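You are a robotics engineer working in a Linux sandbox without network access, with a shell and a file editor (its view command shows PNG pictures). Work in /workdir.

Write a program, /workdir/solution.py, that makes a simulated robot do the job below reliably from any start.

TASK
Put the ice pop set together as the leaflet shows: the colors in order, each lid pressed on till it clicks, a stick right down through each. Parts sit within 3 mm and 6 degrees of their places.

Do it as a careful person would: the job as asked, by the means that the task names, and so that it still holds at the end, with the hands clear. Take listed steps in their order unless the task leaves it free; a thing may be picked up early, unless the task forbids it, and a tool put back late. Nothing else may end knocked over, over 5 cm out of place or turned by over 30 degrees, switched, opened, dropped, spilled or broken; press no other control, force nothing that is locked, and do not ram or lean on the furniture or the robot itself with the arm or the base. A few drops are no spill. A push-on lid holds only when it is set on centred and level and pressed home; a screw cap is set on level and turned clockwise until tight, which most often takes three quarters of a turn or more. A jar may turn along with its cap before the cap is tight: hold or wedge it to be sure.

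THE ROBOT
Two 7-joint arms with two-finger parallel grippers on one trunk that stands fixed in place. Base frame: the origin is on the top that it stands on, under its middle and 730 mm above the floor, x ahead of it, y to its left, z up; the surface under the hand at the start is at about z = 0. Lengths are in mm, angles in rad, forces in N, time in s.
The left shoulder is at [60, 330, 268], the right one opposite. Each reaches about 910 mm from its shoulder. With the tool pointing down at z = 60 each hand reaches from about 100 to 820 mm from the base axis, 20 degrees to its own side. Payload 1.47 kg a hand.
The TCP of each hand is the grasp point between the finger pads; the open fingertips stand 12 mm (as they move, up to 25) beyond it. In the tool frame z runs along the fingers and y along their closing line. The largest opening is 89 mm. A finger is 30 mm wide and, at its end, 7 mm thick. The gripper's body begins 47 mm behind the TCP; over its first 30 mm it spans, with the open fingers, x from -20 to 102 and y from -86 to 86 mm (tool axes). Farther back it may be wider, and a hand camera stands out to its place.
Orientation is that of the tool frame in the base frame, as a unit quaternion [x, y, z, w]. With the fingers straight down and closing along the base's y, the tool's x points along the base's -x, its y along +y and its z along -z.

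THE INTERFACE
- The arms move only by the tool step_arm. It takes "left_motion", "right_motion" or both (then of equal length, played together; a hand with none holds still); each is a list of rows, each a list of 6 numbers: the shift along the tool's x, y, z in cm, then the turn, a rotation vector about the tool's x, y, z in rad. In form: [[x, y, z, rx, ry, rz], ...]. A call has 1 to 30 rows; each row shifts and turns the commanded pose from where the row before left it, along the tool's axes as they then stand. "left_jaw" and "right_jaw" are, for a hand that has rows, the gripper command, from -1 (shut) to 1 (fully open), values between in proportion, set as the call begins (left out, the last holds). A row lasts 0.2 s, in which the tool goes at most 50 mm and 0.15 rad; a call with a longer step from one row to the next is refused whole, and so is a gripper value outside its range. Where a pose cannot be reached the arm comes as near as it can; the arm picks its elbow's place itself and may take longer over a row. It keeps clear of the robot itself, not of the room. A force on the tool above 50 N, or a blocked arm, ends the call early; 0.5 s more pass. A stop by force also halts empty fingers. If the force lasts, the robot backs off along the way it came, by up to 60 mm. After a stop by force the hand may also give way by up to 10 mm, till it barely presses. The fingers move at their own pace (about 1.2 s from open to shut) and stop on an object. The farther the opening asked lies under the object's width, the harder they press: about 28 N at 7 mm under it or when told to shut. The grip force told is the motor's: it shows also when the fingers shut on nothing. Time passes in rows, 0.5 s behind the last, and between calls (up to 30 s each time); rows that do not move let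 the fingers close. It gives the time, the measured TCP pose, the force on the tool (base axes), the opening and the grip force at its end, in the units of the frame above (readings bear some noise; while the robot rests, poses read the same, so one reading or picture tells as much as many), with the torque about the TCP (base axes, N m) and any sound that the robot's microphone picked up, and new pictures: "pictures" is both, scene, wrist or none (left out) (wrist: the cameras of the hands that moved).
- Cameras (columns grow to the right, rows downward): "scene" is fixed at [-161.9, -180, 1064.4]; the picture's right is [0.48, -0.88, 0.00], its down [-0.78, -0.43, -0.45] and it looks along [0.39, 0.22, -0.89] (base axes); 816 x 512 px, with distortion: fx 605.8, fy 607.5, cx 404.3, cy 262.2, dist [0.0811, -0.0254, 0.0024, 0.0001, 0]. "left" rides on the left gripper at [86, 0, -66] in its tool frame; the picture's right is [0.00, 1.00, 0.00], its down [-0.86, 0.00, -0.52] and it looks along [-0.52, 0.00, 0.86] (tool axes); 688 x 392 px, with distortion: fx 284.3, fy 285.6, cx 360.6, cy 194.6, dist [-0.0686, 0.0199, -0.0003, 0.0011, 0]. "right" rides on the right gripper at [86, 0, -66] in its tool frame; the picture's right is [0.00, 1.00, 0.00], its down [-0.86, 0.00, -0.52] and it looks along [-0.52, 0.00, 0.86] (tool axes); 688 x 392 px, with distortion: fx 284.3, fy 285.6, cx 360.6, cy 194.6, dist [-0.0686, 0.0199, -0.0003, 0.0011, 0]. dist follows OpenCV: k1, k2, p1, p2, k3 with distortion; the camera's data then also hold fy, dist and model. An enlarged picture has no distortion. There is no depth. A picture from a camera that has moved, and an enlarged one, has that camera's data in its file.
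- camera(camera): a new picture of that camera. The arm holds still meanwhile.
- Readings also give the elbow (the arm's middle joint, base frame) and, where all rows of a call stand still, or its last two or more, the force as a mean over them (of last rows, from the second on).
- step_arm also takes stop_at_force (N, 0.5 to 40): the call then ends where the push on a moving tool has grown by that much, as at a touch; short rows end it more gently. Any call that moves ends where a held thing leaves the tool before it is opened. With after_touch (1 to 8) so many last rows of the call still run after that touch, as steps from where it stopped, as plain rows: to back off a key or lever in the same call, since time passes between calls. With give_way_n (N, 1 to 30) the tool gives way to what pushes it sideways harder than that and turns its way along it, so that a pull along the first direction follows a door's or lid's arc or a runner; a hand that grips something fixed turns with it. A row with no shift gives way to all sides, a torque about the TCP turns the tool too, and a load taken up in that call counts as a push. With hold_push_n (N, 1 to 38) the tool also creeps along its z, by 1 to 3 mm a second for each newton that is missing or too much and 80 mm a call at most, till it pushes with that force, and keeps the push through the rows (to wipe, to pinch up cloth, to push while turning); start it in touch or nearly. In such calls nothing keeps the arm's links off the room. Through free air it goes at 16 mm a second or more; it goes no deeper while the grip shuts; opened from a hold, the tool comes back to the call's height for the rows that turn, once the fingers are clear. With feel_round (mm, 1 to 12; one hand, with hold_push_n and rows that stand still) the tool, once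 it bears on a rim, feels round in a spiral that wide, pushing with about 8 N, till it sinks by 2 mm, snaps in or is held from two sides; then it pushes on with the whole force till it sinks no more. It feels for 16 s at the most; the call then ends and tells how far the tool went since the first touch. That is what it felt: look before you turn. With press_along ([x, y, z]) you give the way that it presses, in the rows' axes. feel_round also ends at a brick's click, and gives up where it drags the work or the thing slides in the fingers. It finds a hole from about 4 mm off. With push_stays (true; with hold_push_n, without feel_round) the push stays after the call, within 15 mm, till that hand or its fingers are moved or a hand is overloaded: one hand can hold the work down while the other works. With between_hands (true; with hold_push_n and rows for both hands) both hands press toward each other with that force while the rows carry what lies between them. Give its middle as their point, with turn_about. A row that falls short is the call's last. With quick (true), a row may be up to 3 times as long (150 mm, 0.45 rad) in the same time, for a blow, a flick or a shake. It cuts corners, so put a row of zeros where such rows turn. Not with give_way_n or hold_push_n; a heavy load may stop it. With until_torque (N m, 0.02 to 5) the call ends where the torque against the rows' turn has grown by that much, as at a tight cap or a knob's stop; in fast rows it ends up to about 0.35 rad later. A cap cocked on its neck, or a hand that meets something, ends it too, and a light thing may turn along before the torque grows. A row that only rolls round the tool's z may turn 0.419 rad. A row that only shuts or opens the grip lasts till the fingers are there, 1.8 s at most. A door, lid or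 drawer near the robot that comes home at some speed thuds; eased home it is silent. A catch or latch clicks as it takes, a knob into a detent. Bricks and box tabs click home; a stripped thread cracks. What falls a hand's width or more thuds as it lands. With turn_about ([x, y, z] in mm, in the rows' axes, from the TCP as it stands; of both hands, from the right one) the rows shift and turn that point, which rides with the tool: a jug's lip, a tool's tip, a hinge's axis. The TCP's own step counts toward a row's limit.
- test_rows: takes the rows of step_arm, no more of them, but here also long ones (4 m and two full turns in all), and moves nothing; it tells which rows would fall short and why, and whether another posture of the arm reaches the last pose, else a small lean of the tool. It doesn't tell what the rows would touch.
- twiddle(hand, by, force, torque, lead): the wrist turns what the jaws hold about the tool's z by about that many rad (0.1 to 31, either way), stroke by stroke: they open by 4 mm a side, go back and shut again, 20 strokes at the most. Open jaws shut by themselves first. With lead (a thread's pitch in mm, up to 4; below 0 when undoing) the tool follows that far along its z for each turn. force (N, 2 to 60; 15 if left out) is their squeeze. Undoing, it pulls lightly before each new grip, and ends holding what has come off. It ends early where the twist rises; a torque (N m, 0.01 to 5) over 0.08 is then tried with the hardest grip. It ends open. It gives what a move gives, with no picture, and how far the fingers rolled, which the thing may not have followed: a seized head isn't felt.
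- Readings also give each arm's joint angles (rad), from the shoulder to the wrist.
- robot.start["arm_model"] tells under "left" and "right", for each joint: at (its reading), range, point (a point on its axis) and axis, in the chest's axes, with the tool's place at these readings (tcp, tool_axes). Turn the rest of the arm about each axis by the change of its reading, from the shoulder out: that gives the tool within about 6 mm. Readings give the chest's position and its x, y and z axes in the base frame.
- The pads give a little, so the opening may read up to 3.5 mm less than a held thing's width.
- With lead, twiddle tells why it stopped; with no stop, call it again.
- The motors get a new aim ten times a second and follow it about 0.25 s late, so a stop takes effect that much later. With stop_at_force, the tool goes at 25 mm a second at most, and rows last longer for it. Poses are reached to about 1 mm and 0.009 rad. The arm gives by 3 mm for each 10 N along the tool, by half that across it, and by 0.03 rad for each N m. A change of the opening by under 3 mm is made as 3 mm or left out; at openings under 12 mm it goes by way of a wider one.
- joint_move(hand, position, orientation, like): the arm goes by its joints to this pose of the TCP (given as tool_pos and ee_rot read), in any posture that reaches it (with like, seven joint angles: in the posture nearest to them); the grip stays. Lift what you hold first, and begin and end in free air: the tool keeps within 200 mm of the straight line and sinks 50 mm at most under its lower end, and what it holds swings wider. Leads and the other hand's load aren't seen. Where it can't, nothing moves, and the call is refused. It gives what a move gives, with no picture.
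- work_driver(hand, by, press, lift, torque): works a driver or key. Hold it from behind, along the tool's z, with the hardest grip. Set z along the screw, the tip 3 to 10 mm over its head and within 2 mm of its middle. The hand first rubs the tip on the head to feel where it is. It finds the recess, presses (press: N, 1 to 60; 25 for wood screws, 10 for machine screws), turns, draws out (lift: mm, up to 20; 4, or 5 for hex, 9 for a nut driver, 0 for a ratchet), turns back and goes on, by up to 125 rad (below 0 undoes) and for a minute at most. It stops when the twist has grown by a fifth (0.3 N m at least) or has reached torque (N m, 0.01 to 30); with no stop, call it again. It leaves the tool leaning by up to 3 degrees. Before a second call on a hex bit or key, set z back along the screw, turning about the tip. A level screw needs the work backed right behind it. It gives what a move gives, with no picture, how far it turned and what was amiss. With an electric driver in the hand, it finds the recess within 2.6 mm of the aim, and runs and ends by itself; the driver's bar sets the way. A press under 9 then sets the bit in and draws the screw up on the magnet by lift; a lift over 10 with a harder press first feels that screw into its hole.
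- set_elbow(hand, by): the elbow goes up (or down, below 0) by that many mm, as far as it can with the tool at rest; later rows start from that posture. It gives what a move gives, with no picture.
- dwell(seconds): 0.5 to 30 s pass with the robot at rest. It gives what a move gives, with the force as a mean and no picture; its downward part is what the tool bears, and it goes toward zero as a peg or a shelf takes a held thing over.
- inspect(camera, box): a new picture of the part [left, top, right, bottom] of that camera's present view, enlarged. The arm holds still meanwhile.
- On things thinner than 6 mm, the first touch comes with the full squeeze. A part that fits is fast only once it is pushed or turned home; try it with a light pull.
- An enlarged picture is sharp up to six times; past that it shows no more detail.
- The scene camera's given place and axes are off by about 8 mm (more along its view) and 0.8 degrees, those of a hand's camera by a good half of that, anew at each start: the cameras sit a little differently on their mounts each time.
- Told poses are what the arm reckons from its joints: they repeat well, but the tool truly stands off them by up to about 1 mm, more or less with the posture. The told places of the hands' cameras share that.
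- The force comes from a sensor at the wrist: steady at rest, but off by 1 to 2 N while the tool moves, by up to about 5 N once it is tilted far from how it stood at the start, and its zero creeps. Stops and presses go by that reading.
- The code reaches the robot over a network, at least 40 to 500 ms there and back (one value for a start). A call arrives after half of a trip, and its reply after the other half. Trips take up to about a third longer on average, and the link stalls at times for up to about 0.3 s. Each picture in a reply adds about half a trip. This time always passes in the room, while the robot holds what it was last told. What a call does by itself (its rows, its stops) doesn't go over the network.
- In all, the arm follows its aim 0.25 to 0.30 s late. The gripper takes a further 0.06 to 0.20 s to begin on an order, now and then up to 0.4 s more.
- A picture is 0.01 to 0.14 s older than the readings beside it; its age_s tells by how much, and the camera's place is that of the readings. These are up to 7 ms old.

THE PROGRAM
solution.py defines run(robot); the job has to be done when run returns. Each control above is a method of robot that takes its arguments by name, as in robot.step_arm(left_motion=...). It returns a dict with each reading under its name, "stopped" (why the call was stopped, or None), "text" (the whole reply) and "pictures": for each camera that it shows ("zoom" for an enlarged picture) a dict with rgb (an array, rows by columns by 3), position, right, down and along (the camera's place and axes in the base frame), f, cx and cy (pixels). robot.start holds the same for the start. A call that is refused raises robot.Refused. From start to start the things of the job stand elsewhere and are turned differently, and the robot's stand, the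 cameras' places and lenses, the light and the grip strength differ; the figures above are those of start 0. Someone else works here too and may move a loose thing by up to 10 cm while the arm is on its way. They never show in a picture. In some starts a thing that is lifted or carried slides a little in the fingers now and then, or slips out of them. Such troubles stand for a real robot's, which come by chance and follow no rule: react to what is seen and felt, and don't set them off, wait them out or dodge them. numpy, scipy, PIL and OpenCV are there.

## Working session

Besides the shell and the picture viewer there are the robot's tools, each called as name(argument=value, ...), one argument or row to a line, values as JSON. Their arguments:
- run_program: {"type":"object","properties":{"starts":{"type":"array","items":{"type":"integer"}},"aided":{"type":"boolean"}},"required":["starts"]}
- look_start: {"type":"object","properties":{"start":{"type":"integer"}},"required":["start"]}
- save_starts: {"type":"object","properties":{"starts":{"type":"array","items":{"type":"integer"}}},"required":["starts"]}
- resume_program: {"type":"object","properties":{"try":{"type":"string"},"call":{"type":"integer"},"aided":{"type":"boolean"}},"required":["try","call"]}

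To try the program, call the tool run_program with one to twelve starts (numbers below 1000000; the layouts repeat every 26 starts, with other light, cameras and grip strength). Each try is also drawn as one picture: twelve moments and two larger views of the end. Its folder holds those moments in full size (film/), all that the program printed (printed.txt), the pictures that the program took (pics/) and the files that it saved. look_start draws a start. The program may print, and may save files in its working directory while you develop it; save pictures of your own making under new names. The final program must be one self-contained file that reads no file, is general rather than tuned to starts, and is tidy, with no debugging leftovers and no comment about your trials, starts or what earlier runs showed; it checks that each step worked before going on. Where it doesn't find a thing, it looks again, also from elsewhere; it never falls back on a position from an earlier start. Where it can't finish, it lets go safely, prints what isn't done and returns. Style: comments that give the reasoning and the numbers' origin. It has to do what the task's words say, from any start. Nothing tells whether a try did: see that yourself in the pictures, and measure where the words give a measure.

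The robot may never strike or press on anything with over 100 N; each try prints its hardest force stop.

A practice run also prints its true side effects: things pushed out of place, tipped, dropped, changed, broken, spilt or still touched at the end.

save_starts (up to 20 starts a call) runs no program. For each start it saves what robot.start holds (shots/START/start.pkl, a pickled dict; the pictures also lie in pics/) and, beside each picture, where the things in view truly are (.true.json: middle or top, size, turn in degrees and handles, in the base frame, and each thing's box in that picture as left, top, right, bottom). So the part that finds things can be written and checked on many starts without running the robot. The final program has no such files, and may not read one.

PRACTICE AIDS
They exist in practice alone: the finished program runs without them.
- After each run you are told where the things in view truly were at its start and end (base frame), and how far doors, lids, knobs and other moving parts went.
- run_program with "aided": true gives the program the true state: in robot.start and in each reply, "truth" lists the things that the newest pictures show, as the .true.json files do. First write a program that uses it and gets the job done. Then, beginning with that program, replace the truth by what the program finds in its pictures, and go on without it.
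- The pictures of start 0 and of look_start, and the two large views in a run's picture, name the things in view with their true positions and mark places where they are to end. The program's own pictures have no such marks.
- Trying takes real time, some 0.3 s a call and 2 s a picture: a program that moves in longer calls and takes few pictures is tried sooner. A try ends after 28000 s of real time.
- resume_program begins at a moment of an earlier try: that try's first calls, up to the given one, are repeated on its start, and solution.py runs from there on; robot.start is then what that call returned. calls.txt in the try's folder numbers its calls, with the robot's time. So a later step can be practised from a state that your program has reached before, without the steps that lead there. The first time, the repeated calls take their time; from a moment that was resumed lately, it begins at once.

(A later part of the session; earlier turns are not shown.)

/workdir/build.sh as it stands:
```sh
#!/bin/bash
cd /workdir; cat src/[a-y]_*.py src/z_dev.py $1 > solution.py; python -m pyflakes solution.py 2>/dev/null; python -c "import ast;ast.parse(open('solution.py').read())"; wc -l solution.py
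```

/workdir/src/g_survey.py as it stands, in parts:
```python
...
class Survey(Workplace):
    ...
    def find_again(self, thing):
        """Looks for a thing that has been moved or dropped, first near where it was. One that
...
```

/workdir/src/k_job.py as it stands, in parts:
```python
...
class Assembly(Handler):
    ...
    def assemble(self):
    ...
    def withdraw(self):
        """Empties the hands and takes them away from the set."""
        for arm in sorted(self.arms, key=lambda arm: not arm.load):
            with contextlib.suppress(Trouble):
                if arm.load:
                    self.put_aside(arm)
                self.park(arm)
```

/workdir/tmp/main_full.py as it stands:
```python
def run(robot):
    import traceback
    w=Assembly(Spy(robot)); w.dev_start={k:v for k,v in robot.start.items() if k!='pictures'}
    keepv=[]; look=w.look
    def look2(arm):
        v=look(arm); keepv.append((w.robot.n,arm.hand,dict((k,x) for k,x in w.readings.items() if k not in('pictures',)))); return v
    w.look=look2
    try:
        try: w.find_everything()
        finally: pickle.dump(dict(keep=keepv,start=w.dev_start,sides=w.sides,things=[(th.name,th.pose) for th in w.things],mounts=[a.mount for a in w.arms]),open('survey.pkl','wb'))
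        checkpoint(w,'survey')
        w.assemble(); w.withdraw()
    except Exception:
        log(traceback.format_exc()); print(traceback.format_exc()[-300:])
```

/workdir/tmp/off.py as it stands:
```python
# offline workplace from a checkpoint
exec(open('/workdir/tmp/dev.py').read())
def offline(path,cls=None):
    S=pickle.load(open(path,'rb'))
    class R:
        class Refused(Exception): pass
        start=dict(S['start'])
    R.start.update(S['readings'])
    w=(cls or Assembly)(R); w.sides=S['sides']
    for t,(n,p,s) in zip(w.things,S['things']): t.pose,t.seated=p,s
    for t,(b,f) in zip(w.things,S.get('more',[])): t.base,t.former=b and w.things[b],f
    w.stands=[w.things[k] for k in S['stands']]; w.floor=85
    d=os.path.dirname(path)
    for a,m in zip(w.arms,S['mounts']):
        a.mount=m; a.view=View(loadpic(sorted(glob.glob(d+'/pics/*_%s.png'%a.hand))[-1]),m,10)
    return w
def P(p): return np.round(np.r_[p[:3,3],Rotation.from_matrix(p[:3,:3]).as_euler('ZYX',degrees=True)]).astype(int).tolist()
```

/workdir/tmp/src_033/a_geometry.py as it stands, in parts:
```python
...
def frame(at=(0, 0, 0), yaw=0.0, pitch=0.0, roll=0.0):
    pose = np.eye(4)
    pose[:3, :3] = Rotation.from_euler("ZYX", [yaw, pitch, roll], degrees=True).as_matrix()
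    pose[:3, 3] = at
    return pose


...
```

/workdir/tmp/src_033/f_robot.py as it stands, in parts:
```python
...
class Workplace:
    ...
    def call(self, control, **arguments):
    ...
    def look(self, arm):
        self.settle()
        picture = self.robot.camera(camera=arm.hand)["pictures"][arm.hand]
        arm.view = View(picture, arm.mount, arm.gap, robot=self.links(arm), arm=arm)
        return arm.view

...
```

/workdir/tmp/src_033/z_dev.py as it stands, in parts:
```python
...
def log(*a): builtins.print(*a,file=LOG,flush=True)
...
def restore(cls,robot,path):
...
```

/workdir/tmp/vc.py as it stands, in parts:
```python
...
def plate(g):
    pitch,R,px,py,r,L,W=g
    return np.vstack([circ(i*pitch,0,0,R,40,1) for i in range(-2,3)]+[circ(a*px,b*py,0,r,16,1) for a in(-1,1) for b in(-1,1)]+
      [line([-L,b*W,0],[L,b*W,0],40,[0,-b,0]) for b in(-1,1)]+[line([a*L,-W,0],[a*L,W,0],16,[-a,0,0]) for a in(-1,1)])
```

```bash
cd /workdir && cat src/i_handling.py src/k_job.py
```

```text
# ---------------------------------------------------------------------------------------------
# Handling: measuring a part and its seat, picking it up and setting it in
# ---------------------------------------------------------------------------------------------

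GOOD_FIT = 0.4          # share of a part's edge found in the picture; wrong places stay under 0.3
TOUCH = 5.0             # N; the force sensor errs by up to 3 N while the tool moves
SIDEWAYS_GIVE = 0.15    # mm/N, the arm's give across the tool
# A part that meets the rim of its seat is tried again at these offsets, times the width of the range
# in which it goes in. They reach farthest along the hand's heading, where the camera judges worst.
PROBES = np.array([(0, 0, 0), (1, 0, 0), (-1, 0, 0), (0, 0.7, 0), (0, -0.7, 0), (2, 0, 0), (-2, 0, 0)])
CATCH = {STAND: 2.5, PLATE: 2.0, MOLD: 6.0, LID: 1.3, STICK: 3.0}


def landmarks(thing, near):
    """Points on the thing's edges; on a large thing only those close to that point."""
    loops = [loop for _, loop in thing.shape.marks] + [thing.shape.corners]
    points = carry(thing.pose, np.vstack(loops))
    if thing.shape.radius > 100:
        points = points[np.linalg.norm((points - near)[:, :2], axis=1) < 70]
    return points[::1 + len(points) // 60]


def top_of(thing):
    return carry(thing.pose, thing.shape.corners)[:, 2].max()


def lowest_point(tool, gap):
    return carry(tool, finger_shape(gap).corners)[:, 2].min()


class Handler(Planner):
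    """Moves one part at a time."""

    # Measuring ---------------------------------------------------------------------------------

    def visible(self, arm, pose, thing, points):
        """The share of these points of the thing that the camera sees with the tool at that pose."""
        view = arm.view.with_gap(arm.gap).from_tool(pose)
        others = self.known(thing, arm.load) + self.fixed
        held = [arm.load.at(pose @ arm.load.grip)] if arm.load else []
        seen = view.sees(points, Solids(others + held), 6)
        # A stick has no outline against another.
        alike = Solids([other for other in self.sticks if other in others and thing.shape is STICK])
        return (seen & ~alike.hide(points, 2 * points - view.eye, margin=5)).mean()

    def backdrop(self, arm, pose):
        """The share of the load's outline that has bare table behind it with the tool at that pose."""
        eye = (pose @ TOOL_TO_CAMERA)[:3, 3]
        corners = carry(pose @ arm.load.grip, arm.load.shape.corners[::3])
        points = np.linspace(corners, corners.mean(0), 3).reshape(-1, 3)
        ground = eye + (points - eye) * eye[2] / np.maximum(eye[2] - points[:, 2:], 40)
        hidden = Solids(self.known(arm.load) + self.fixed).hide(ground * (1, 1, 0), eye, 10, margin=12)
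        return (self.on_table(ground) & ~hidden).mean()

    def vantages(self, arm, pose, worth):
        """Takes the hand to the place near that pose that is worth the most, and then to two others
        if asked. The tool keeps its direction, so that the arm errs there much as at the pose."""
        heading = frame(yaw=yaw_of(pose) + 180)[:3, :3]
        shifts = np.array(list(itertools.product((-100, -50, 0, 35, 70, 110), (0, -70, 70), (0, 50, 110))), float)
        poses = np.array([shifted(pose, heading @ shift) for shift in shifts])
        joints, reached = self.reach(arm, poses)
        load = load_balls(arm.load.shape, arm.load.grip) if arm.load else ()
        clear = self.room(arm, arm.gap, load=load).clearance(joints)
        merits = np.full(len(poses), -np.inf)
        for k in np.flatnonzero(reached & (clear > 4)):
            merits[k] = worth(poses[k]) - np.linalg.norm(shifts[k]) / 700 - max(14 - clear[k], 0) / 40
        for _ in range(3):
            best = merits.argmax()
            if not np.isfinite(merits[best]):
                return
            note("vantage", shifts[best], merits[best], clear[best])
            merits[np.linalg.norm(shifts - shifts[best], axis=1) < 60] = -np.inf
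            try:
                self.go(arm, poses[best])
            except Blocked:
                continue
            yield

    def observe(self, arm, pose, thing, points):
        """Measures a resting thing from that pose, or from as near it as shows these points."""
        trouble = Blocked(f"the {arm.hand} hand cannot get a view of the {thing.name}")
        for _ in self.vantages(arm, pose, lambda tool: min(self.visible(arm, tool, thing, points), 0.85)):
            if self.measure_resting(arm, thing, points):
                return
            trouble = Missing(thing)
        raise trouble

    def measure(self, arm, thing, points, spreads, about):
        """Fits the thing to an enlarged picture of these points; None if it is not there. One
        picture leaves some motions open, so a wider spread counts only if it fits clearly better."""
        view = self.zoom(arm, points, 12)
        others = Solids(self.known(thing) + self.links(arm))
        best, needed = None, GOOD_FIT
        for spread in spreads if view else ():
            if needed < 1:
                keep_case(view, thing, self.known(thing), spread, about)
                pose, share = fit([view], thing, others, spread, about)
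                note("measure", thing.name, "share", share, "pose", pose, "change", inverse(about) @ pose @ inverse(thing.pose) @ about)
                keep(view, thing.at(pose), self.known(thing))
                if share > needed:
                    best, needed = pose, share + 0.18
        return best

    def measure_resting(self, arm, thing, points):
        """Measures a thing that rests on the table or in the rack, so that its height is known.
        Tells whether it is there."""
        standing = lean_of(thing.pose) < 10
        turn = 1.0 if thing.shape.radius > 100 else 2.5 * (bool(thing.shape.period) or not standing)
        lean = 1.5 * (thing.shape is STICK and standing)        # sticks stand loosely in their holes
        about = frame(points[points[:, 2] > np.median(points[:, 2]) - 1].mean(0), yaw_of(thing.pose))
        pose = self.measure(arm, thing, points, [(4, 4, 0.3, lean, lean, turn)], about)
        # The plate's holes repeat, so a close look cannot tell how far it has been moved.
        if pose is None or (thing is self.plate and distance(pose, thing.pose) > 8):
            return False
        thing.pose = shifted(pose, (thing.pose[2, 3] - pose[2, 3]) * UP)
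        return True

    def measure_load(self, arm, grip, near):
        """Finds how the part lies in the hand. The pads centre it and square it up between them,
        but it can slide and swing along them. Edges behind it would pass for its own, so it is
        held over bare table for that."""
        part = arm.load
        turn = 0.7 * bool(part.shape.period)
        swing = {PLATE: 0.6, STICK: 2.0}.get(part.shape, 1.0)
        for _ in self.vantages(arm, near, lambda tool: self.backdrop(arm, tool)):
            self.check_load(arm, grip)
            about = arm.pose
            about[:3, 3] = carry(part.pose, grip.pinch)
            pose = self.measure(arm, part, carry(part.pose, part.shape.corners),
                                [(0.8, 0.5, 0.5, 0.4, swing, turn), (3, 0.5, 3, 0.4, 4 * swing, turn),
                                 (6, 0.5, 6, 0.4, 10 * swing, turn)], about)
            if pose is not None:
                part.pose, part.grip = pose, inverse(arm.pose) @ pose
                return
        raise Trouble(f"the {part.name} does not lie in the hand as it should")

    def check_load(self, arm, grip):
        if not grip.fits(arm.gap):
            raise Trouble(f"the {arm.hand} hand has no proper hold of the {arm.load.name}")

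    # Moving near things ------------------------------------------------------------------------

    def align(self, arm, pose):
        """Goes to the pose, and takes up what the arm falls short of it."""
        if not self.glide(arm, pose, stride=20.0, pause=2):
            raise Blocked(f"the {arm.hand} arm was stopped: {self.readings['stopped']}")
        if distance(arm.pose, pose) > 3 or angle_between(arm.pose, pose) > 2:
            raise Blocked(f"the {arm.hand} hand did not get to {np.round(pose[:3, 3])}")
        if np.linalg.norm(arm.pose[:2, 3] - pose[:2, 3]) > 0.7:
            self.glide(arm, pose, pause=2)

    def lower(self, arm, pose):
        """Straight down to the pose, or until it touches something; tells by how much it is short
        of the pose. A true touch stops the hand twice at the same height."""
        height = np.inf
        while height - arm.pose[2, 3] > 1:
            height = arm.pose[2, 3]
            if self.glide(arm, pose, stride=5.0, stop_at_force=TOUCH):
                break
        return arm.pose[2, 3] - pose[2, 3]

    def raise_hand(self, arm, by, slant=0.0):
        self.glide(arm, shifted(arm.pose, by * way_up(arm.pose, slant)), stride=15.0, pause=2)

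    def press(self, arm, force):
        """Presses straight down until a click or that force, and eases off; tells whether it
        clicked. The arm gives sideways under a load, which would drag the rack along, so the push
        grows in small steps, each of which takes that back."""
        def step(down):
            aim = shifted(line, (arm.pose[2, 3] - down - line[2, 3]) * UP)
            self.glide(arm, shifted(aim, SIDEWAYS_GIVE * (arm.force - zero) * (1, 1, 0)), pause=2)
            return (arm.force - zero)[2]

        line, zero = arm.pose, arm.force * (1, 1, 0)
        push, clicked = 0.0, False
        for _ in range(30):
            if clicked or push > force:
                break
            push = step(1.5)
            clicked = any(sound in self.readings["text"] for sound in ("snap", "click"))
        for _ in range(20):
            if push < 3:
                break
            push = step(-2.0)
        return clicked

    # Moving a part -----------------------------------------------------------------------------

    def grasp(self, part, plan, top):
        """Comes down on the part from above that height and shuts the jaws on it."""
        arm, grip, part.pose = plan.arm, plan.grip, plan.start
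        hold = inverse(part.pose) @ plan.pick
        tips = lowest_point(plan.pick, grip.width)
        over = top + 6 - tips
        hover = max(over + 30, CRUISE + 10 - tips)
        up = way_up(plan.pick, grip.slant)
        self.set_jaws(arm, grip.width + SPARE)
        self.observe(arm, shifted(plan.pick, hover * up), part, landmarks(part, part.middle))
        target = part.pose @ hold
        self.travel(arm, shifted(target, hover * up))
        if not self.can_glide(arm, target, shifted(target, CRUISE * up)):
            raise Blocked(f"the {arm.hand} hand cannot get down to the {part.name}")
        self.align(arm, shifted(target, over * up))
        # The last look comes from just above it: it may have been moved meanwhile.
        points = landmarks(part, part.middle)
        if self.visible(arm, arm.pose, part, points) > 0.4:
            if not self.measure_resting(arm, part, points):
                raise Missing(part)
            target = part.pose @ hold
            if distance(arm.pose, shifted(target, over * up)) > 2:
                self.align(arm, shifted(target, over * up))
        # A lying stick is so thin that the fingertips have to feel for what it lies on.
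        feel = 2.0 * (part.shape is STICK and grip.lean > 0)
        short = self.lower(arm, shifted(target, -feel * UP))
        if short > 2 + feel:
            raise Blocked(f"the fingers met something on their way down to the {part.name}")
        if feel and self.readings["stopped"]:
            self.raise_hand(arm, 0.8)
        self.glide(arm, gap=0, pause=2)
        if not grip.fits(arm.gap):
            self.glide(arm, gap=grip.width + SPARE, pause=2)
            raise Blocked(f"the fingers did not shut on the {part.name} as they should")
        part.grip = inverse(arm.pose) @ part.pose
        # Shutting has pushed it to the middle between the pads.
        part.grip[1, 3] -= carry(part.grip, grip.pinch)[1]

    def pick(self, part, plan):
        self.grasp(part, plan, top_of(part))
        plan.arm.load, part.former = part, part.pose
        self.raise_hand(plan.arm, CRUISE, plan.grip.slant)
        part.base = None
        self.check_load(plan.arm, plan.grip)

    def seated_tool(self, arm, seat):
        """The tool's pose with its load in the seat, turned as little as its symmetry allows."""
        part = arm.load
        turn = yaw_of(inverse(seat.release) @ part.pose)
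        if part.shape.period:
            turn -= wrapped(turn, part.shape.period)
        return seat.release @ frame(yaw=turn) @ inverse(part.grip)

    def insert(self, part, plan, probes):
        """Measures the supports with the hand that brings the part, and sets the part in."""
        arm, seat = plan.arm, plan.seat
        for support in seat.supports:
            self.observe(arm, shifted(plan.place, seat.rise * UP), support, landmarks(support, seat.pose[:3, 3]))
        self.measure_load(arm, plan.grip, shifted(plan.place, seat.rise * UP))
        target = self.seated_tool(arm, seat)
        self.travel(arm, shifted(target, seat.rise * UP))
        if not self.can_glide(arm, target):
            raise Blocked(f"the {arm.hand} hand cannot take the {part.name} down")
        for offset in CATCH[part.shape] * PROBES[:probes if seat.supports else 1]:
            aim = shifted(target, carry(frame(yaw=yaw_of(target)), offset))
            self.align(arm, shifted(aim, (seat.depth + 6) * UP))
            short = self.lower(arm, shifted(aim, -8 * UP)) - 8
            note("touch", part.name, "off", arm.pose[:3, 3] - target[:3, 3])
            self.check_load(arm, plan.grip)
            if abs(short) < 4:      # on a rim or a peg it stops at least 6 mm short
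                if part.shape is LID and seat.supports and not self.press(arm, 35):
                    raise Misfit(f"the {part.name} did not click")
                return
            if abs(short - seat.depth) > 5:     # it is not even on the rim, so it needs another look
                break
            self.raise_hand(arm, 6)
        raise Misfit(f"the {part.name} does not go into its place")

    def place(self, part, plan):
        arm, seat = plan.arm, plan.seat
        for probes in (1, 3, len(PROBES)):
            try:
                self.insert(part, plan, probes)
                break
            except (Misfit, Missing) as trouble:
                if probes == len(PROBES) or not arm.load:
                    raise
                note("TROUBLE in place", trouble)
                self.raise_load(arm, seat.pose[2, 3] + seat.rise)
                if isinstance(trouble, Missing):
                    self.find_again(trouble.thing)
                    plan = plan._replace(place=self.approach_seat(arm, plan.grip, part, seat)[1])
                    if plan.place is None or not (trouble.thing.seated or trouble.thing is self.tray):
                        raise Blocked(f"the {arm.hand} hand no longer reaches the place of the {part.name}")
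        self.let_go(arm, plan.grip.width + 10)
        part.pose = frame((*part.pose[:2, 3], seat.pose[2, 3]), yaw_of(part.pose), lean_of(seat.pose))
        if seat.supports:
            part.seated, part.base = True, self.tray
        points = landmarks(part, part.middle)
        if not (self.visible(arm, arm.pose, part, points) > 0.4 and self.measure_resting(arm, part, points)):
            self.observe(arm, arm.pose, part, points)
        note("placed", part.name, "off seat", inverse(seat.pose) @ part.pose, "in tray", inverse(self.tray.pose) @ part.pose)
        if seat.supports and distance(part.pose, seat.pose) > 8:
            part.pose = seat.pose
            raise Missing(part)

    def raise_load(self, arm, level):
        """Straight up, until the load's lowest point is at that level."""
        self.raise_hand(arm, max(level - carry(arm.load.pose, arm.load.shape.corners)[:, 2].min(), 0))

    def let_go(self, arm, gap, top=0.0):
        """Opens the jaws, and goes straight up until the fingers are clear of what they held."""
        top = top_of(arm.load) if arm.load else top
        arm.load = None
        self.glide(arm, gap=gap, pause=2)
        self.raise_hand(arm, max(max(top + 35, CRUISE + 10) - lowest_point(arm.pose, gap), 0))

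    def put_aside(self, arm):
        """Sets the load down by feel, however it lies in the hand: on a free spot if the hand gets
        to one, else where it is."""
        part = arm.load
        self.raise_load(arm, RACK_TOP)
        height = arm.pose[2, 3] - carry(part.pose, part.shape.corners)[:, 2].min()
        room = self.room(arm, arm.gap + 20, floor=0.0)
        for spot, turn in itertools.product(self.free_spots(part, lean_of(part.pose)), (0, 180)):
            # The hand keeps its tilt, and turns the part as the spot has it.
            tool = frame(yaw=yaw_of(spot.pose) + turn - yaw_of(part.pose)) @ shifted(arm.pose, -part.middle)
            tool = shifted(tool, carry(spot.pose, part.shape.middle))
            tool[2, 3] = height
            joints, reached = self.reach(arm, [tool, shifted(tool, CRUISE * UP)])
            if reached.all() and room.clearance(joints, True).min() > 2:
                with contextlib.suppress(Blocked):
                    self.go(arm, shifted(tool, CRUISE * UP))
                    break
        self.lower(arm, shifted(arm.pose, (max(height - arm.pose[2, 3] - 25, 2 - lowest_point(arm.pose, arm.gap))) * UP))
        self.let_go(arm, arm.gap + 20)


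# ---------------------------------------------------------------------------------------------
# The job
# ---------------------------------------------------------------------------------------------

LID_ON_MOLD = 71.0      # the height of a clicked lid's edge on its mold
MOLD_FLOOR = 4.0
MOVES = 12              # the most that one part is given, with relays and mishaps
# The plate's play on the pegs and a mold's in the plate add up to nearly 4 mm. Of the 3 mm allowed,
# the stick's play in the lid takes 0.5 and the measure's doubt as much again.
CENTRED = 1.7


class Assembly(Handler):
    """Works through the leaflet."""

    def steps(self):
        """The leaflet's steps, each as a list of (part, seat)."""
        yield [(stand, Seat([self.tray], frame((x, 0, TRAY_FLOOR)), SOCKET_TOP - TRAY_FLOOR))
               for stand, x in zip(self.stands, (-SOCKET_X, SOCKET_X))]
        yield [(self.plate, Seat(self.stands, frame(STAND_TOP * UP), PEG_TOP - STAND_TOP))]
        if self.plate.pose[:3, 0] @ self.tray.pose[:3, 0] < 0:
            self.plate.pose = self.plate.pose @ frame(yaw=180)
        yield [(mold, Seat([self.plate], frame((PITCH * (k - 2), 0, PLATE_TOP - COLLAR_UNDERSIDE)), COLLAR_UNDERSIDE))
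               for k, mold in enumerate(self.molds)]
        yield [(lid, Seat([mold], frame(LID_ON_MOLD * UP), MOLD_TOP - LID_ON_MOLD))
               for lid, mold in zip(self.lids, self.molds)]
        yield [(stick, Seat([lid], frame((MOLD_FLOOR - LID_ON_MOLD) * UP), LID_TOP + LID_ON_MOLD - MOLD_FLOOR))
               for stick, lid in zip(self.sticks, self.lids)]

    def still_to_do(self):
        """What is left of the first step that is not done."""
        left = ([(part, seat) for part, seat in step if not part.seated] for step in self.steps())
        return next(filter(None, left), [])

    def next_move(self, to_do):
        """(part, plan). Ways that have failed are tried again only if there is no other."""
        while True:
            for part, seat in to_do:
                if plan := self.route(part, seat):
                    return part, plan
            if not self.failed:
                return self.make_room([part for part, _ in to_do])
            self.failed.clear()

    def move(self, part, plan):
        """One move of a part. After a mishap the hand is emptied and the things are found again,
        so that the next move starts from what is truly there."""
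        note("PLAN", part.name, plan.arm.hand, "tilt", plan.grip.tilt, "width", plan.grip.width, "cost", plan.cost, "relay" * (not plan.seat.supports), plan.pick, plan.place)
        arm, tool = plan.arm, plan.pick
        try:
            self.pick(part, plan)
            tool = plan.place
            self.place(part, plan)
        except Trouble as trouble:
            note("TROUBLE", trouble)
            lost = [trouble.thing] if isinstance(trouble, Missing) else []
            if not lost:
                self.failed.append((arm, tool))
            if arm.load:
                lost.append(part)
                with contextlib.suppress(Dropped):
                    self.put_aside(arm)
            self.let_go(arm, arm.gap + 10 * isinstance(trouble, Dropped))
            if isinstance(trouble, Dropped) and distance(part.pose, part.former) < 40:
                part.pose, lost = part.former, []       # it has hardly left its place; the next look tells
            for thing in lost:
                self.find_again(thing)
        checkpoint(self, part.name)

    def assemble(self):
        self.floor = CRUISE - 15
        self.stands.sort(key=lambda stand: carry(inverse(self.tray.pose), stand.middle)[0])
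        moves = collections.Counter()
        while to_do := self.still_to_do():
            part, plan = self.next_move(to_do)
            moves[part] += 1
            if moves[part] > MOVES:
                raise Trouble(f"the {part.name} would not go into its place")
            self.move(part, plan)
        self.centre_molds()

    def measure_set(self):
        """The way from each lid to its place over the tray. Lids and tray are measured in the same
        pictures, one picture at a time, so that the arm's errors cancel."""
        places = np.array([(PITCH * (k - 2), 0) for k in range(len(self.lids))])
        for arm in sorted(self.arms, key=lambda arm: arm.parked):
            sums, weights = np.zeros(places.shape), np.zeros(len(places))
            for view in self.circle(arm, self.tray):
                (tray, trust), *lids = [
                    fit([view], thing, Solids(self.known(thing)), (3, 3, 0, 0, 0, bool(thing.shape.period)))
                    for thing in (self.tray, *self.lids)]
                weight = smoothstep(np.minimum([share for _, share in lids], trust), GOOD_FIT, 0.8)
                sums += weight[:, None] * [(inverse(tray) @ pose)[:2, 3] for pose, _ in lids]
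                weights += weight
            if weights.min() > 1:
                note("SEEN", arm.hand, *(sums / weights[:, None] - places), weights)
                return (places - sums / weights[:, None]) @ self.tray.pose[:3, :2].T
        raise Trouble("the finished set could not be measured")

    def centre_molds(self):
        """Pressing lids and feeding sticks in shifts the molds within their play. Each that is too
        far off is taken by its lid's chimney, with the stick between the fingers, and moved back."""
        for rounds_left in range(4, -1, -1):
            off = [(k, way) for k, way in enumerate(self.measure_set()) if np.linalg.norm(way) > CENTRED]
            if not off:
                return
            for k, way in off if rounds_left else ():
                try:
                    self.nudge(self.lids[k], way, [self.molds[k], self.sticks[k]])
                except Trouble as trouble:
                    note("TROUBLE in nudge", trouble)
            checkpoint(self, "nudge")
        raise Trouble("off their middles: " + ", ".join(
            f"the {self.molds[k].name} by {np.linalg.norm(way):.1f} mm" for k, way in off))

    def nudge(self, lid, way, attached):
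        grip = GRIPS[LID][0]
        options = [(*self.approach(arm, grip, lid, lid.pose, CRUISE, attached), arm) for arm in self.arms]
        cost, tool, arm = min(options, key=lambda option: option[0] + 10 * option[2].parked)
        if not np.isfinite(cost):
            raise Blocked(f"no hand can get at the {lid.name}")
        try:
            self.grasp(lid, Plan(cost, arm, grip, lid.pose, tool), RACK_TOP)
            lid.pose = shifted(lid.pose, way)
            goal = lid.pose @ inverse(lid.grip)
            for _ in range(4):
                if np.linalg.norm((goal - arm.pose)[:2, 3]) > 0.4:
                    self.glide(arm, goal, pause=2)
            note("NUDGE", lid.name, arm.hand, way, "left", (goal - arm.pose)[:3, 3], "force", arm.force)
        except Blocked:
            self.failed.append((arm, tool))
            raise
        finally:
            self.let_go(arm, grip.width + SPARE, RACK_TOP)

    def withdraw(self):
        """Empties the hands and takes them away from the set."""
        for arm in sorted(self.arms, key=lambda arm: not arm.load):
            with contextlib.suppress(Trouble):
                if arm.load:
                    self.put_aside(arm)
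                self.park(arm)
```

```bash
cd /workdir && ./build.sh tmp/main_full.py && cat tmp/sm.py tmp/seg.sh && ls runs/033_start17* | head -50 && cat tmp/simplan.py
```

```text
2362 solution.py
# compact summary of runs: sm.py RUNPREFIX
import sys,glob,re
for d in sorted(sum((glob.glob('/workdir/runs/%s*'%a) for a in sys.argv[1:]),[])):
    L=open(d+'/log.txt').read().split('\n'); out=[]; cur=None; n=0; low=[]
    for l in L:
        m=re.match(r'   #(\d+)',l)
        if m: n=int(m.group(1))
        if l.startswith('PLAN'):
            m=re.match(r'PLAN (.*) (left|right) tilt (\S+) width (\S+) cost (\S+) (relay)?',l); nm=m.group(1).split(); nm=nm[0][0]+nm[1][0].upper() if len(nm)>1 else nm[0][2]
            out.append(' %s%s%s%s'%(nm,'<' if m.group(2)=='left' else '>',m.group(3) if m.group(3)!='0' else '','~' if m.group(6) else ''))
        elif l.startswith('TROUBLE'): out.append(' [#%d %s]'%(n,l[8:].replace('the ','').replace('in place ','').replace('does not go into its place','misfit').replace('is not where it was','missing').replace('slipped out of hand','DROP')[:70]))
        elif 'REFUSED' in l: out.append('!')
        elif l.startswith('test_rows') and 'every row' not in l: out.append('?')
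        elif l.startswith('measure'):
            m=re.match(r'measure (.*) share (\S+)',l)
            if 0.25<float(m.group(2))<0.55: low.append('#%d %s %s'%(n,m.group(1),m.group(2)))
        elif l.startswith('calibrate'): out.append(' cal:'+' '.join(l.split(' [')[0].split()[-3:]))
        elif l.startswith('identify'):
            m=re.match(r'identify (.*) (\S+) (\S+) \[',l)
            if float(m.group(2))<0.5: low.append('id %s %s/%s'%m.groups())
        elif l.startswith('CHECKPOINT') and 'survey' in l: out.append(' survey#%d'%n)
        elif l.startswith(('SEEN','NUDGE')): out.append('\n  '+l)
        elif re.match(r'[<\w>.]*(Error|Trouble|Missing|Blocked|Dropped|Misfit|Refused)',l): out.append('\n  END #%d %s'%(n,l[:150]))
    cp=[l for l in L if l.startswith('CHECKPOINT')]
    print(d.split('/')[-1]+':',''.join(out)); 
    if low: print('  low:','; '.join(low[:14]))
    if cp: print('  ',' '.join(cp[-1].split()[-4:]))
#!/bin/bash
# seg.sh RUN FROM TO : compact log between call numbers
awk -v a=$2 -v b=$3 '/^   #[0-9]+/{n=substr($1,2)+0} n>=a&&n<=b' /workdir/runs/$1/log.txt | grep -v "inspect\|test_rows every\|CHECKPOINT" | sed -E "s/\{.*\}//; s/ q \[[^]]*\]/$Q/; s/stopped in row.*force/STOP/; s/ t=[0-9.]+//; s/-0\.0/0/g; s/\.0([] ,])/\1/g; s/, / /g; s/^ +//; s/ +$//" | awk '/^fit picture/{printf " <%s>",$3;next}{printf "\n%s",$0}' | cut -c1-${W:-150}; echo
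calls.txt
cases
cp_070.pkl
cp_129.pkl
cp_167.pkl
cp_196.pkl
cp_228.pkl
cp_262.pkl
cp_291.pkl
cp_318.pkl
cp_344.pkl
film
film.png
fits
log.txt
pics
printed.txt
solution.py
survey.pkl
# plays the planner through a job, without the robot; simplan.py CP [seed...]
exec(open('/workdir/tmp/off.py').read())
def short(n): n=n.split(); return n[0][0]+n[1][0].upper() if len(n)>1 else n[0][2]
def teleport(w,arm,pose,gap=None):
    j=arm.kinematics.solve(pose)[0][0]; w.readings[arm.hand+'_joint angles']=j.tolist(); w.readings[arm.hand+'_tool_pos']=pose[:3,3].tolist(); w.readings[arm.hand+'_ee_rot']=Rotation.from_matrix(pose[:3,:3]).as_quat().tolist()
    if gap is not None: w.readings[arm.hand+'_finger_gap']=gap
def kinematic(w):
    def turn_joints(arm,pose,like):
        teleport(w,arm,pose); w.readings[arm.hand+'_joint angles']=like.tolist()
        if arm.load: arm.load.pose=pose@arm.load.grip
        return True
    w.turn_joints=turn_joints
def do_move(w,part,plan,travel):
    arm=plan.arm; g=plan.grip; part.pose=plan.start
    if travel:
        tips=lowest_point(plan.pick,g.width); hover=max(top_of(part)+36-tips,CRUISE+10-tips); up=way_up(plan.pick,g.slant)
        w.readings[arm.hand+'_finger_gap']=g.width+SPARE
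        w.go(arm,shifted(plan.pick,hover*up)); teleport(w,arm,shifted(plan.pick,CRUISE*up),g.width)
        part.grip=inverse(plan.pick)@part.pose; arm.load=part
        try: w.go(arm,shifted(plan.place,plan.seat.rise*UP))
        except Blocked: arm.load=None; part.pose=plan.start; raise
        arm.load=None
    part.pose=plan.seat.pose; part.seated=bool(plan.seat.supports); part.base=None
    if travel: teleport(w,arm,shifted(plan.place,max(max(top_of(part)+35,CRUISE+10)-lowest_point(plan.place,g.width+10),0)*UP))
def play(w,travel=True,until=None):
    out=[]; kinematic(w); w.stands.sort(key=lambda stand: carry(inverse(w.tray.pose), stand.middle)[0]); worst=0
    for n in range(45):
        to_do=w.still_to_do()
        if not to_do or (until and until.seated): break
        t=time.time()
        try: part,plan=w.next_move(to_do)
        except Trouble as e: out.append('FAIL %s %s'%(e,P(to_do[0][0].pose))); break
        worst=max(worst,time.time()-t)
        out.append('%s%s%s%s'%(short(part.name),'<>'[plan.arm.hand=='right'],plan.grip.tilt or '','~'*(not plan.seat.supports)))
        try: do_move(w,part,plan,travel)
        except Blocked as e: out.append('[%s]'%e); w.failed.append((plan.arm,plan.pick))
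    else: out.append('LOOP')
    return ' '.join(out)+' (%.0fs)'%worst
if __name__=='__main__':
    for r in sys.argv[1:]:
        w=offline(sorted(glob.glob('/workdir/runs/%s/cp_*'%r))[0]); print(r,play(w),flush=True)
```

```bash
cd /workdir && cat tmp/off.py && (timeout 500 python tmp/simplan.py 033_start10 033_start11 033_start14 > tmp/o1.txt 2>&1 & timeout 500 python tmp/simplan.py 033_start15 033_start16 033_start17 > tmp/o2.txt 2>&1; wait; cat tmp/o1.txt tmp/o2.txt); W=170 tmp/seg.sh 033_start17 228 265
```

```text
# offline workplace from a checkpoint
exec(open('/workdir/tmp/dev.py').read())
def offline(path,cls=None):
    S=pickle.load(open(path,'rb'))
    class R:
        class Refused(Exception): pass
        start=dict(S['start'])
    R.start.update(S['readings'])
    w=(cls or Assembly)(R); w.sides=S['sides']
    for t,(n,p,s) in zip(w.things,S['things']): t.pose,t.seated=p,s
    for t,(b,f) in zip(w.things,S.get('more',[])): t.base,t.former=b and w.things[b],f
    w.stands=[w.things[k] for k in S['stands']]; w.floor=85
    d=os.path.dirname(path)
    for a,m in zip(w.arms,S['mounts']):
        a.mount=m; a.view=View(loadpic(sorted(glob.glob(d+'/pics/*_%s.png'%a.hand))[-1]),m,10)
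    return w
def P(p): return np.round(np.r_[p[:3,3],Rotation.from_matrix(p[:3,:3]).as_euler('ZYX',degrees=True)]).astype(int).tolist()
033_start10 a> a> rP< rM< oM< yM> gM< pM> rL> oL> yL> gL>-30~ gL< pL>-30~ pL> i> i> i> i> i> (2s)
033_start11 a< a>-45~ a> rP< rM> oM<-15 yM> gM<-30 pM< rL< oL> yL>-30~ yL< gL<-15~ gL< pL> i> i> i> i> i> (5s)
033_start14 a< oM<-15~ a<-30 rP> rM< oM< yM< gM< pM< rL< oL< yL< gL> pL> i> i> i> i> i> (1s)
033_start15 a< a< rP> rM<-30 oM<-30 yM< gM> pM< rL< oL>-30~ oL< yL< gL< pL>-30~ pL< i> i> i> i> i< (2s)
033_start16 a< a< rP> rM<-15 oM<-30 yM< gM< pM< rL> oL>-30~ oL> yL< gL> pL< i> i< i< i< i< (4s)
033_start17 a<30 a< rP> rM< oM< yM> gM>15 pM>-15 rL< oL>-30~ oL< yL<-30~ yL< gL<-30~ gL< pL>-30~ pL< i> i> i> i> i> (3s)

measure stand share 0.86 pose [313.8 -160.6 4 94.9 0 0] change [0.7 0 0 0.1 0 0] <32>
placed stand off seat [-0.7 0.1 0 -179.7 0 0] in tray [137.3 0.1 4 -179.7 0 0]
PLAN rack plate right tilt 0 width 56 cost 0.45  [464.8 -18.9 23.1 94.9 0 180] [303.4 -23.6 95.1 94.3 0 180]
#229 step_ r [98.4 -547 539.9] F [0.2 1 -0.4] gap 72.6
vantage rack plate [0 0 0] 0.85 28.87
#230 joint l [548.7 256.1 310.3] F [0 0 0.2] gap 22
#231 joint l [325.5 600.8 447.9] F [0 -0.4 0.1] gap 22
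#232 joint l [21.8 546.8 539.8] F [0.4 -0.5 0.1] gap 22
#233 joint r [463.2 -481.4 367.5] F [0.4 0.8 -0.7] gap 72.6
#234 joint r [464.7 -18.8 131] F [0 0.8 -0.5] gap 72.6
measure rack plate share 1.00 pose [464.6 -19.4 0 94.4 0 0] change [-0.4 0.3 0 -0.5 0 0] <33>
#237 joint r [465.1 -19.3 131.4] F [-0.1 0.7 -0.4] gap 72.6
#239 step_ r [464.5 -19.5 37.3] F [-0.2 0.8 -0.2] gap 72.6
measure rack plate share 1.00 pose [464.3 -19.8 0 94.4 0 0] change [-0.4 0.3 0 0 0 0] <34>
#241 step_ r [464.2 -19.7 23.3] F [0.1 0.9 -0.5] gap 72.6
#242 step_ r [464.1 -19.7 23.5] F [-0.3 0.9 -0.2] gap 55.9
#243 step_ r [464.4 -20 123.4] F [-0.1 0.8 -1.1] gap 55.9
measure rack plate share 0.93 pose [464.3 -20 99.9 94.2 -0.1 -0.1] change [0.1 -0.2 0 0.2 0.1 -0.1] <35>
vantage stand [70 -70 0] 0.71 32.07
#245 joint r [367.5 50.7 143.8] F [-0.3 0.6 -1.6] gap 55.9
TROUBLE the rack plate slipped out of the hand
#247 step_ r [368 51 143.6] F [0.2 0.8 0] gap 9.9
#248 step_ r [368 51 143.6] F [0.3 0.8 0] gap 9.9
#249 joint r [478.7 -363.5 288.8] F [-0.1 1.1 -0.3] gap 9.9
#250 joint r [209.7 -589.4 400.5] F [0 1 -0.2] gap 9.9
#251 joint l [248.5 549.2 489] F [0.2 0.5 -0.3] gap 22
#252 joint l [407.7 302.6 433.5] F [0.1 0.4 -0.1] gap 22
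#253 joint l [259 -16.5 374.9] F [0.4 -0.8 -0.3] gap 22
#254 step_ l [258.6 -16 375.7] F [0.6 -0.5 -0.3] gap 9.9
#256 camera left
#257 joint l [242.9 146.1 375.4] F [0 -0.8 0.6] gap 9.9
#259 camera left
#260 joint l [405.6 130.2 375.3] F [0.2 0 1] gap 9.9
#262 camera left
identify rack plate 0.70 0.62 [368.5 50.9 0 94.1 0 0]
PLAN rack plate right tilt 0 width 56 cost 9.96  [368.5 50.9 23.1 94.1 0 -180] [303.4 -23.6 95.1 94.3 0 180]
#263 step_ r [209.7 -589.4 400.2] F [-0.2 0.9 0] gap 72.6
vantage rack plate [0 0 0] 0.85 28.87
#264 joint l [331.5 499.4 462.5] F [0.5 -0.3 0.7] gap 9.9
#265 joint l [22 545.8 539.8] F [0.1 -0.2 0] gap 9.9
```

```bash
cd /workdir && sed -n 240,250p runs/033_start17/calls.txt | cut -c1-150; cat > tmp/main_r.py <<'EOT'
def run(robot):
    import traceback
    w=restore(Assembly,robot,'/workdir/runs/033_start17/cp_228.pkl')
    w.call('dwell',seconds=0.5)
    for a in w.arms: w.look(a)
    try:
        w.plate.former=w.plate.pose; w.plate.pose=frame((367.5,50.7,120),94)
        w.find_again(w.plate)
        w.assemble(); w.withdraw()
    except Exception:
        log(traceback.format_exc()); print(traceback.format_exc()[-300:])
EOT
./build.sh tmp/main_r.py
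```

```text
240 447.3 s step_arm
241 449.7 s step_arm
242 452.3 s step_arm
243 452.7 s inspect
244 454.4 s joint_move
245 455.8 s dwell
246 457.4 s step_arm
247 458.9 s step_arm
248 462.1 s joint_move
249 465.0 s joint_move
250 468.0 s joint_move
2359 solution.py
```

resume_program(
  try="033_start17",
  call=246,
)

```text
start 17: the program ran to its end; ended at 1860 s after 868 calls; force stops 0; side effects: none; picture: runs/034_start17/film.png
truly, at the start (base frame, mm): drip tray middle [303.0, -24.0, 9.0], turned -86.0 degrees; end stand middle [472.0, 229.0, 41.0], turned -130.0 degrees; rack plate middle [464.0, -19.0, 5.0], turned -85.0 degrees; red pop mold middle [344.0, 420.0, 40.0], turned -61.0 degrees; wooden stick middle [492.0, -218.0, 73.0], turned -112.0 degrees; orange pop mold middle [186.0, -18.0, 40.0], turned -51.0 degrees; wooden stick middle [478.0, -251.0, 73.0], turned -112.0 degrees; yellow pop mold middle [269.0, 192.0, 40.0], turned 109.0 degrees; wooden stick middle [465.0, -285.0, 73.0], turned -112.0 degrees; wooden stick middle [451.0, -318.0, 73.0], turned -112.0 degrees; purple pop mold middle [165.0, 179.0, 40.0], turned 78.0 degrees; wooden stick middle [438.0, -351.0, 73.0], turned -112.0 degrees; red mold lid middle [303.0, -309.0, 12.0], turned -86.0 degrees; yellow mold lid middle [200.0, -287.0, 12.0], turned -81.0 degrees; green mold lid middle [180.0, -224.0, 12.0], turned 0.0 degrees; purple mold lid middle [171.0, -358.0, 12.0], turned 84.0 degrees
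truly, at the end (base frame, mm): drip tray middle [303.0, -24.0, 9.0], turned -86.0 degrees; end stand middle [293.0, 114.0, 45.0], turned 94.0 degrees; end stand middle [313.0, -161.0, 45.0], turned -86.0 degrees; rack plate middle [304.0, -24.0, 77.0], turned -86.0 degrees; red pop mold middle [296.0, 75.0, 60.0], turned -131.0 degrees; wooden stick middle [311.0, -124.0, 92.0], turned -86.0 degrees; orange pop mold middle [300.0, 25.0, 60.0], turned -38.0 degrees; wooden stick middle [308.0, -73.0, 92.0], turned -116.0 degrees; yellow pop mold middle [304.0, -23.0, 60.0], turned 132.0 degrees; wooden stick middle [304.0, -23.0, 92.0], turned -115.0 degrees; green pop mold middle [308.0, -74.0, 60.0], turned 111.0 degrees; wooden stick middle [300.0, 25.0, 92.0], turned -117.0 degrees; purple pop mold middle [311.0, -123.0, 60.0], turned 169.0 degrees; wooden stick middle [296.0, 75.0, 92.0], turned -116.0 degrees; red mold lid middle [296.0, 75.0, 103.0], turned -99.0 degrees; orange mold lid middle [300.0, 25.0, 103.0], turned -152.0 degrees
```

```bash
cd /workdir; python tmp/sm.py 034; W=170 tmp/seg.sh 034_start17 228 330 | grep -v "joint\|step_" | head -70
```

```text
034_start17:  rP< [#285 rack plate misfit] rM< oM< yM> gM>15 pM>-15 [#425 purple mold DROP] pM>-15 rL< [#524 red lid misfit] oL>-30~ oL< yL<-30~ yL< gL<-30~ gL< [#742 green lid misfit] pL>-30~ [#784 purple lid missing] pL< i> i> i> i> i> [#997 stick misfit]
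  SEEN right [0.72, 2.09] [-0.83, 1.43] [-0.47, 1.01] [0.08, 0.66] [0.39, 1.62] [4.0, 3.88, 4.0, 4.0, 4.0]
  NUDGE red lid right [-2.15, 0.55, -0.0] left [-0.21, 0.21, -0.2] force [0.5, 0.8, 0.4]
  SEEN right [0.39, 0.3] [-0.89, 1.74] [-0.43, 1.3] [0.07, 0.96] [0.41, 1.81] [3.98, 3.86, 4.0, 3.97, 4.0]
  NUDGE orange lid right [-1.66, -1.02, -0.0] left [-0.03, 0.26, -0.1] force [0.7, 0.9, -0.2]
  NUDGE purple lid right [-1.84, 0.26, -0.0] left [0.28, -0.15, -0.1] force [0.5, 0.9, 0.0]
  SEEN right [0.35, 0.31] [0.22, 0.79] [-0.49, 1.43] [0.04, 1.08] [-0.4, 0.45] [4.0, 3.81, 4.0, 4.0, 3.94]
   t 1827.3 cpu 61

#229 camera left
#230 camera right
#232 camera left
#233 camera right
#243 camera left
#246 camera left
free fit 0.68 0.97 [355.4 59.7 11.7 88.1 1.4 11.7]
identify rack plate 0.66 0.97 [355.4 59.7 11.7 88.1 1.4 11.7]
PLAN rack plate left tilt 0 width 56 cost 8.26  [360.1 60.2 34.3 88.1 1.4 -168.3] [303.4 -23.6 95.1 94.3 0 180]
vantage [0 0 0] 0.85 27.83
measure rack plate share 1.00 pose [355.6 59.3 11.1 88.1 1.4 11.7] change [-0.4 -0.2 -0.6 0 0 0] <1>
measure rack plate share 0.99 pose [355.7 59 11 88.1 1.4 11.7] change [-0.4 0 -0.7 0 0 0] <2>
vantage [70 -70 0] 0.71 32.05
measure stand share 0.73 pose [293.6 112.6 4 94.4 0 0] change [-0.8 -0.4 0 0.7 0 0] <3>
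vantage [-100 70 0] 0.33 32.05
measure stand share 0.76 pose [314.8 -161.6 4 94.3 0 0] change [-1.1 -1 0 -0.7 0 0] <4>
vantage [-50 70 0] 0.77 32.05
measure rack plate share 0.71 pose [238 -79.4 119.8 94.5 0.3 0] change [-0.2 1 0.7 0 0 0.1] <5>
measure rack plate share 0.71 pose [238 -79.4 119.7 94.5 0.3 0] change [-0.2 1 0.7 0 0 0.1] <6>
measure rack plate share 0.71 pose [238 -79.4 119.7 94.5 0.3 0] change [-0.2 1 0.7 0 0 0.1] <7>
touch rack plate off [0.41 0.09 4.38]
TROUBLE in place the rack plate does not go into its place
vantage [70 -70 0] 0.71 31.33
measure stand share 0.73 pose [293.6 112.7 4 94.4 0 0] change [0.1 0 0 0 0 0] <8>
vantage [-100 70 0] 0.33 31.33
measure stand share 0.73 pose [315.2 -161.7 4 94.4 0 0] change [-0.1 -0.3 0 0.1 0 0] <9>
vantage [-50 70 0] 0.77 31.33
measure rack plate share 0.66 pose [238 -78.4 116.7 94.4 -0.2 0] change [0.6 0.2 3 0 0.3 -0.1] <10>
measure rack plate share 0.71 pose [238 -78.6 116.3 94.4 0 0] change [0.4 0.2 3.4 0.1 0.1 -0.2] <11>
measure rack plate share 0.71 pose [238 -78.6 116.3 94.4 0 0] change [0.4 0.2 3.4 0.1 0.2 -0.2] <12>
touch rack plate off [0.25 -0.35 1.48]
measure rack plate share 0.90 pose [304.2 -25.2 72.3 94.4 0 0] change [-0.3 0.5 0.3 -0.1 0 0] <13>
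placed rack plate off seat [0.7 -0.3 0 179.9 0 0] in tray [1.6 1.4 72 179.7 0 0]
PLAN red mold left tilt 0 width 37 cost 5.72  [344.8 418.6 91.7 165 0 180] [296.6 74.5 111.7 94.4 0 180]
vantage [0 0 0] 0.85 33.07
measure red mold share 0.96 pose [344.7 420.2 0.3 0 0 0] change [-0.1 1.6 0.3 0 0 0] <14>
measure red mold share 0.95 pose [345.4 420.1 0.3 0 0 0] change [0.6 -0.1 0.3 0 0 0] <15>
vantage [-50 0 0] 0.78 32.07
measure rack plate share 0.84 pose [304.2 -24.9 72.2 -85.6 0 0] change [-0.3 0 0.2 0 0 0] <16>
vantage [0 -70 0] 0.63 32.07
measure red mold share 0.99 pose [367.5 80.2 117.8 -70.6 -1 -0.4] change [0.5 0.8 -0.4 0 -1.3 0.1] <17>
touch red mold off [0.59 -0.81 0.59]
```

```bash
cd /workdir && W=150 tmp/seg.sh 034_start17 495 545 | grep -v "joint" | grep -v "step_.*gap 1[0-9]" ; echo ......; W=150 tmp/seg.sh 034_start17 725 800 | grep -v "joint\|step_" ; echo .....; W=150 tmp/seg.sh 034_start17 980 1020 | grep -v "joint"
```

```text
#495 step_ r [310.6 -128.5 161.8] F [0 0.8 -0.1] gap 47.1
measure purple mold share 0.95 pose [313.2 -125.3 19.8 79 0 0] change [-0.6 -0.4 -0.2 0 0 0] <42>
placed purple mold off seat [0.8 0.5 0 165 0 0] in tray [102.1 2.3 20 164.4 0 0]
PLAN red lid left tilt 0 width 16 cost 1.86  [301.8 -309.3 37.5 -75 0 -180] [297.2 74.9 128.5 -85.4 0 180]
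#497 step_ l [98.2 546.5 540.4] F [-0.1 0.3 0.5] gap 32.3
vantage [0 0 0] 0.85 25.46
measure red lid share 0.99 pose [303.1 -307 0.1 0 0 0] change [1.4 2.3 0.1 0 0 0] <43>
#507 step_ l [302.9 -307 55.5] F [-0.1 0.4 -0.2] gap 32.3
measure red lid share 1.00 pose [302.9 -306.9 0.1 0 0 0] change [-0.3 0.2 0.1 0 0 0] <44>
#509 step_ l [302.8 -306.7 36.8] F [-0.4 0.1 -0.1] gap 32.3
vantage [-50 0 0] 0.78 30.00
measure red mold share 0.99 pose [297.6 77.6 20.1 -70.4 0 0] change [-2.4 1.3 0.1 0 0 0] <45>
vantage [-50 0 0] 0.92 28.45
measure red lid share 0.94 pose [293.3 123.7 135.7 -10.8 0.1 0.2] change [0 -0.2 0 0 0 0.1] <46>
touch red lid off [0.59 0.28 6.73]
TROUBLE in place the red lid does not go into its place
vantage [-50 0 0] 0.78 28.45
measure red mold share 0.98 pose [298.3 77.2 20.3 -70.4 0 0] change [0.7 0.5 0.3 0 0 0] <47>
vantage [-50 0 0] 0.92 28.75
measure red lid share 0.90 pose [293.1 125.2 136 -10.8 0.2 0.2] change [-0.3 0.1 -0.1 0 0 0] <48>
touch red lid off [0.42 -0.15 1.67]

......

measure green lid share 0.84 pose [169.1 -120.7 0.1 -179.8 0 0] change [0 -0.2 0.1 0 0 0] <77>
vantage [0 0 50] 0.78 40.00
measure green mold share 0.85 pose [308.6 -70.9 19.9 -26.4 0 0] change [-2.6 3.1 -0.1 0 0 0] <78>
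vantage [-100 70 50] 0.77 40.00
measure green lid share 0.56 pose [372.8 28.9 185.1 -116.2 0.1 0] change [-0.1 -0.2 -0.1 0 0 0] <79>
measure green lid share 0.55 pose [372.9 28.7 185.4 -116.2 0.3 -0.1] change [0.1 -0.3 -0.4 0 -0.2 0] <80>
measure green lid share 0.58 pose [372.8 28.4 185 -116.2 -1.6 0.9] change [-0.2 -0.2 0 0 1.9 0] <81>
touch green lid off [0.23 03 6.14]
TROUBLE in place the green lid does not go into its place
vantage [0 0 50] 0.78 40.00
measure green mold share 0.86 pose [309 -71.1 19.9 -26.4 0 0] change [0.4 0 -0.1 0 0 0] <82>
vantage [-100 70 50] 0.77 40.00
measure green lid share 0.55 pose [373.2 28.5 184.8 -116.1 0.4 -0.4] change [0.1 -0.1 -0.1 0 -0.5 0] <83>
measure green lid share 0.69 pose [373.2 28.3 185.5 -116.2 1.5 -1.1] change [0.7 -0.1 -0.8 0 -1.7 0] <84>
measure green lid share 0.64 pose [373.3 29.1 184.6 -116.2 2.3 -1.5] change [0.2 -0.2 0.2 0 -2.6 0] <85>
touch green lid off [03 -0.27 1.33]
measure green lid share 0.98 pose [309.2 -69.8 91 -116.4 0 0] change [-0.9 0.7 0 0 0 0] <86>
placed green lid off seat [-0.4 1.3 0 -90 0 0] in tray [46.5 2.8 91 -31 0 0]
PLAN purple lid right tilt -30 width 16 cost 41.37 relay [171.1 -359 41.6 -15 30 -180] [170.6 -89 41.6 60 30 180]
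vantage [0 0 0] 0.85 15.71
measure purple lid share 0.95 pose [170.5 -358.6 0.1 0 0 0] change [0.4 0.1 0.1 0 0 0] <87>
measure purple lid share 0.04 pose [165.1 -356.8 0.1 0 0 0] change [-5.4 1.8 0.1 0 0 0] <88>
TROUBLE the purple lid is not where it was
#791 camera right
#796 camera right
#799 camera right
free fit 0.91 0.98 [253.9 -306 1.7 4.1 -0.9 -0.4]
identify purple lid 0.72 0.91 [253.8 -305.9 0 -0.2 0 0]

.....

#980 step_ r [489.7 -217 171] F [0.3 0.5 -0.2] gap 22
#981 step_ r [491.3 -217.2 170.8] F [0.2 0.7 -0.5] gap 22
measure stick share 0.96 pose [492 -215.8 5 68 -0.5 -0.3] change [0.2 0 0 0 -0.4 -0.2] <117>
#983 step_ r [490.8 -216.6 140.2] F [0.6 1 0] gap 22
#984 step_ r [490.8 -216.6 140.4] F [0.7 1.1 -0.2] gap 6.1
#985 step_ r [490.9 -216.3 239.5] F [0.4 0.7 -0.1] gap 6.1
vantage [0 0 0] 0.85 34.26
measure purple lid share 0.98 pose [310.2 -124.6 91 -40.6 0 0] change [0.5 -4.2 0 0 0 0] <118>
vantage [-50 0 0] 0.93 40.00
measure stick share 1.00 pose [290 -167.8 148.9 94.1 0.9 0.6] change [-0.1 -0.2 0 0 -1.2 0] <119>
#994 step_ r [310.4 -125.1 256.5] F [0.2 1 -0.1] gap 6.1
#995 step_ r [311.1 -125 248.2] F [0.1 0.9 -0.4] gap 6.1  STOP on the tool changed by as much as
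#996 step_ r [310.8 -124.8 247.5] F [0.2 0.9 -0.1] gap 6.1  STOP on the tool changed by as much as
touch stick off [0.48 0.2 88.1]
#997 step_ r [310.7 -124.8 253.1] F [0.2 0.8 -0.5] gap 6.1
TROUBLE in place the stick does not go into its place
#998 step_ r [310.4 -125 285.3] F [0.5 0.7 -0.3] gap 6.1
vantage [0 0 0] 0.85 34.30
measure purple lid share 0.96 pose [312 -125 91 -40.6 0 0] change [1.6 0.8 0 0 0 0] <120>
vantage [-50 0 0] 0.93 40.00
measure stick share 1.00 pose [289.1 -171.4 149.6 94.1 2.3 1] change [-0.1 -0.1 0 0 -1.2 0.1] <121>
#1007 step_ r [312.5 -125.5 256.7] F [0.7 0.9 0.2] gap 6.1
#1008 step_ r [313.1 -124.7 247.7] F [0.5 1.3 0.8] gap 6.1  STOP on the tool changed by as much as
#1009 step_ r [311.9 -125.4 246.3] F [0.5 0.8 0] gap 6.1  STOP on the tool changed by as much as
#1010 step_ r [312.1 -125.4 159] F [0.2 1.2 1] gap 6.1  STOP on the tool changed by as much as
#1011 step_ r [312.7 -124.7 159] F [0 1.2 0.3] gap 6.1  STOP on the tool changed by as much as
touch stick off [0.71 0.93 -0.38]
#1012 step_ r [312.6 -124.8 158.9] F [0.1 0.8 -0.2] gap 16
#1013 step_ r [311.9 -124.7 219.8] F [0.5 1 -0.2] gap 16
measure stick share 0.96 pose [313.4 -124 24 94 -0.2 -0.3] change [-0.5 0.7 0 0 -0.2 -0.3] <122>
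placed stick off seat [0.4 1.7 0 134.7 -0.2 -0.3] in tray [100.8 2.7 24 179.4 -0.2 -0.3]
#1015 step_ r [311.8 -124.7 219.6] F [0.3 1.1 -0.2] gap 9.9
```

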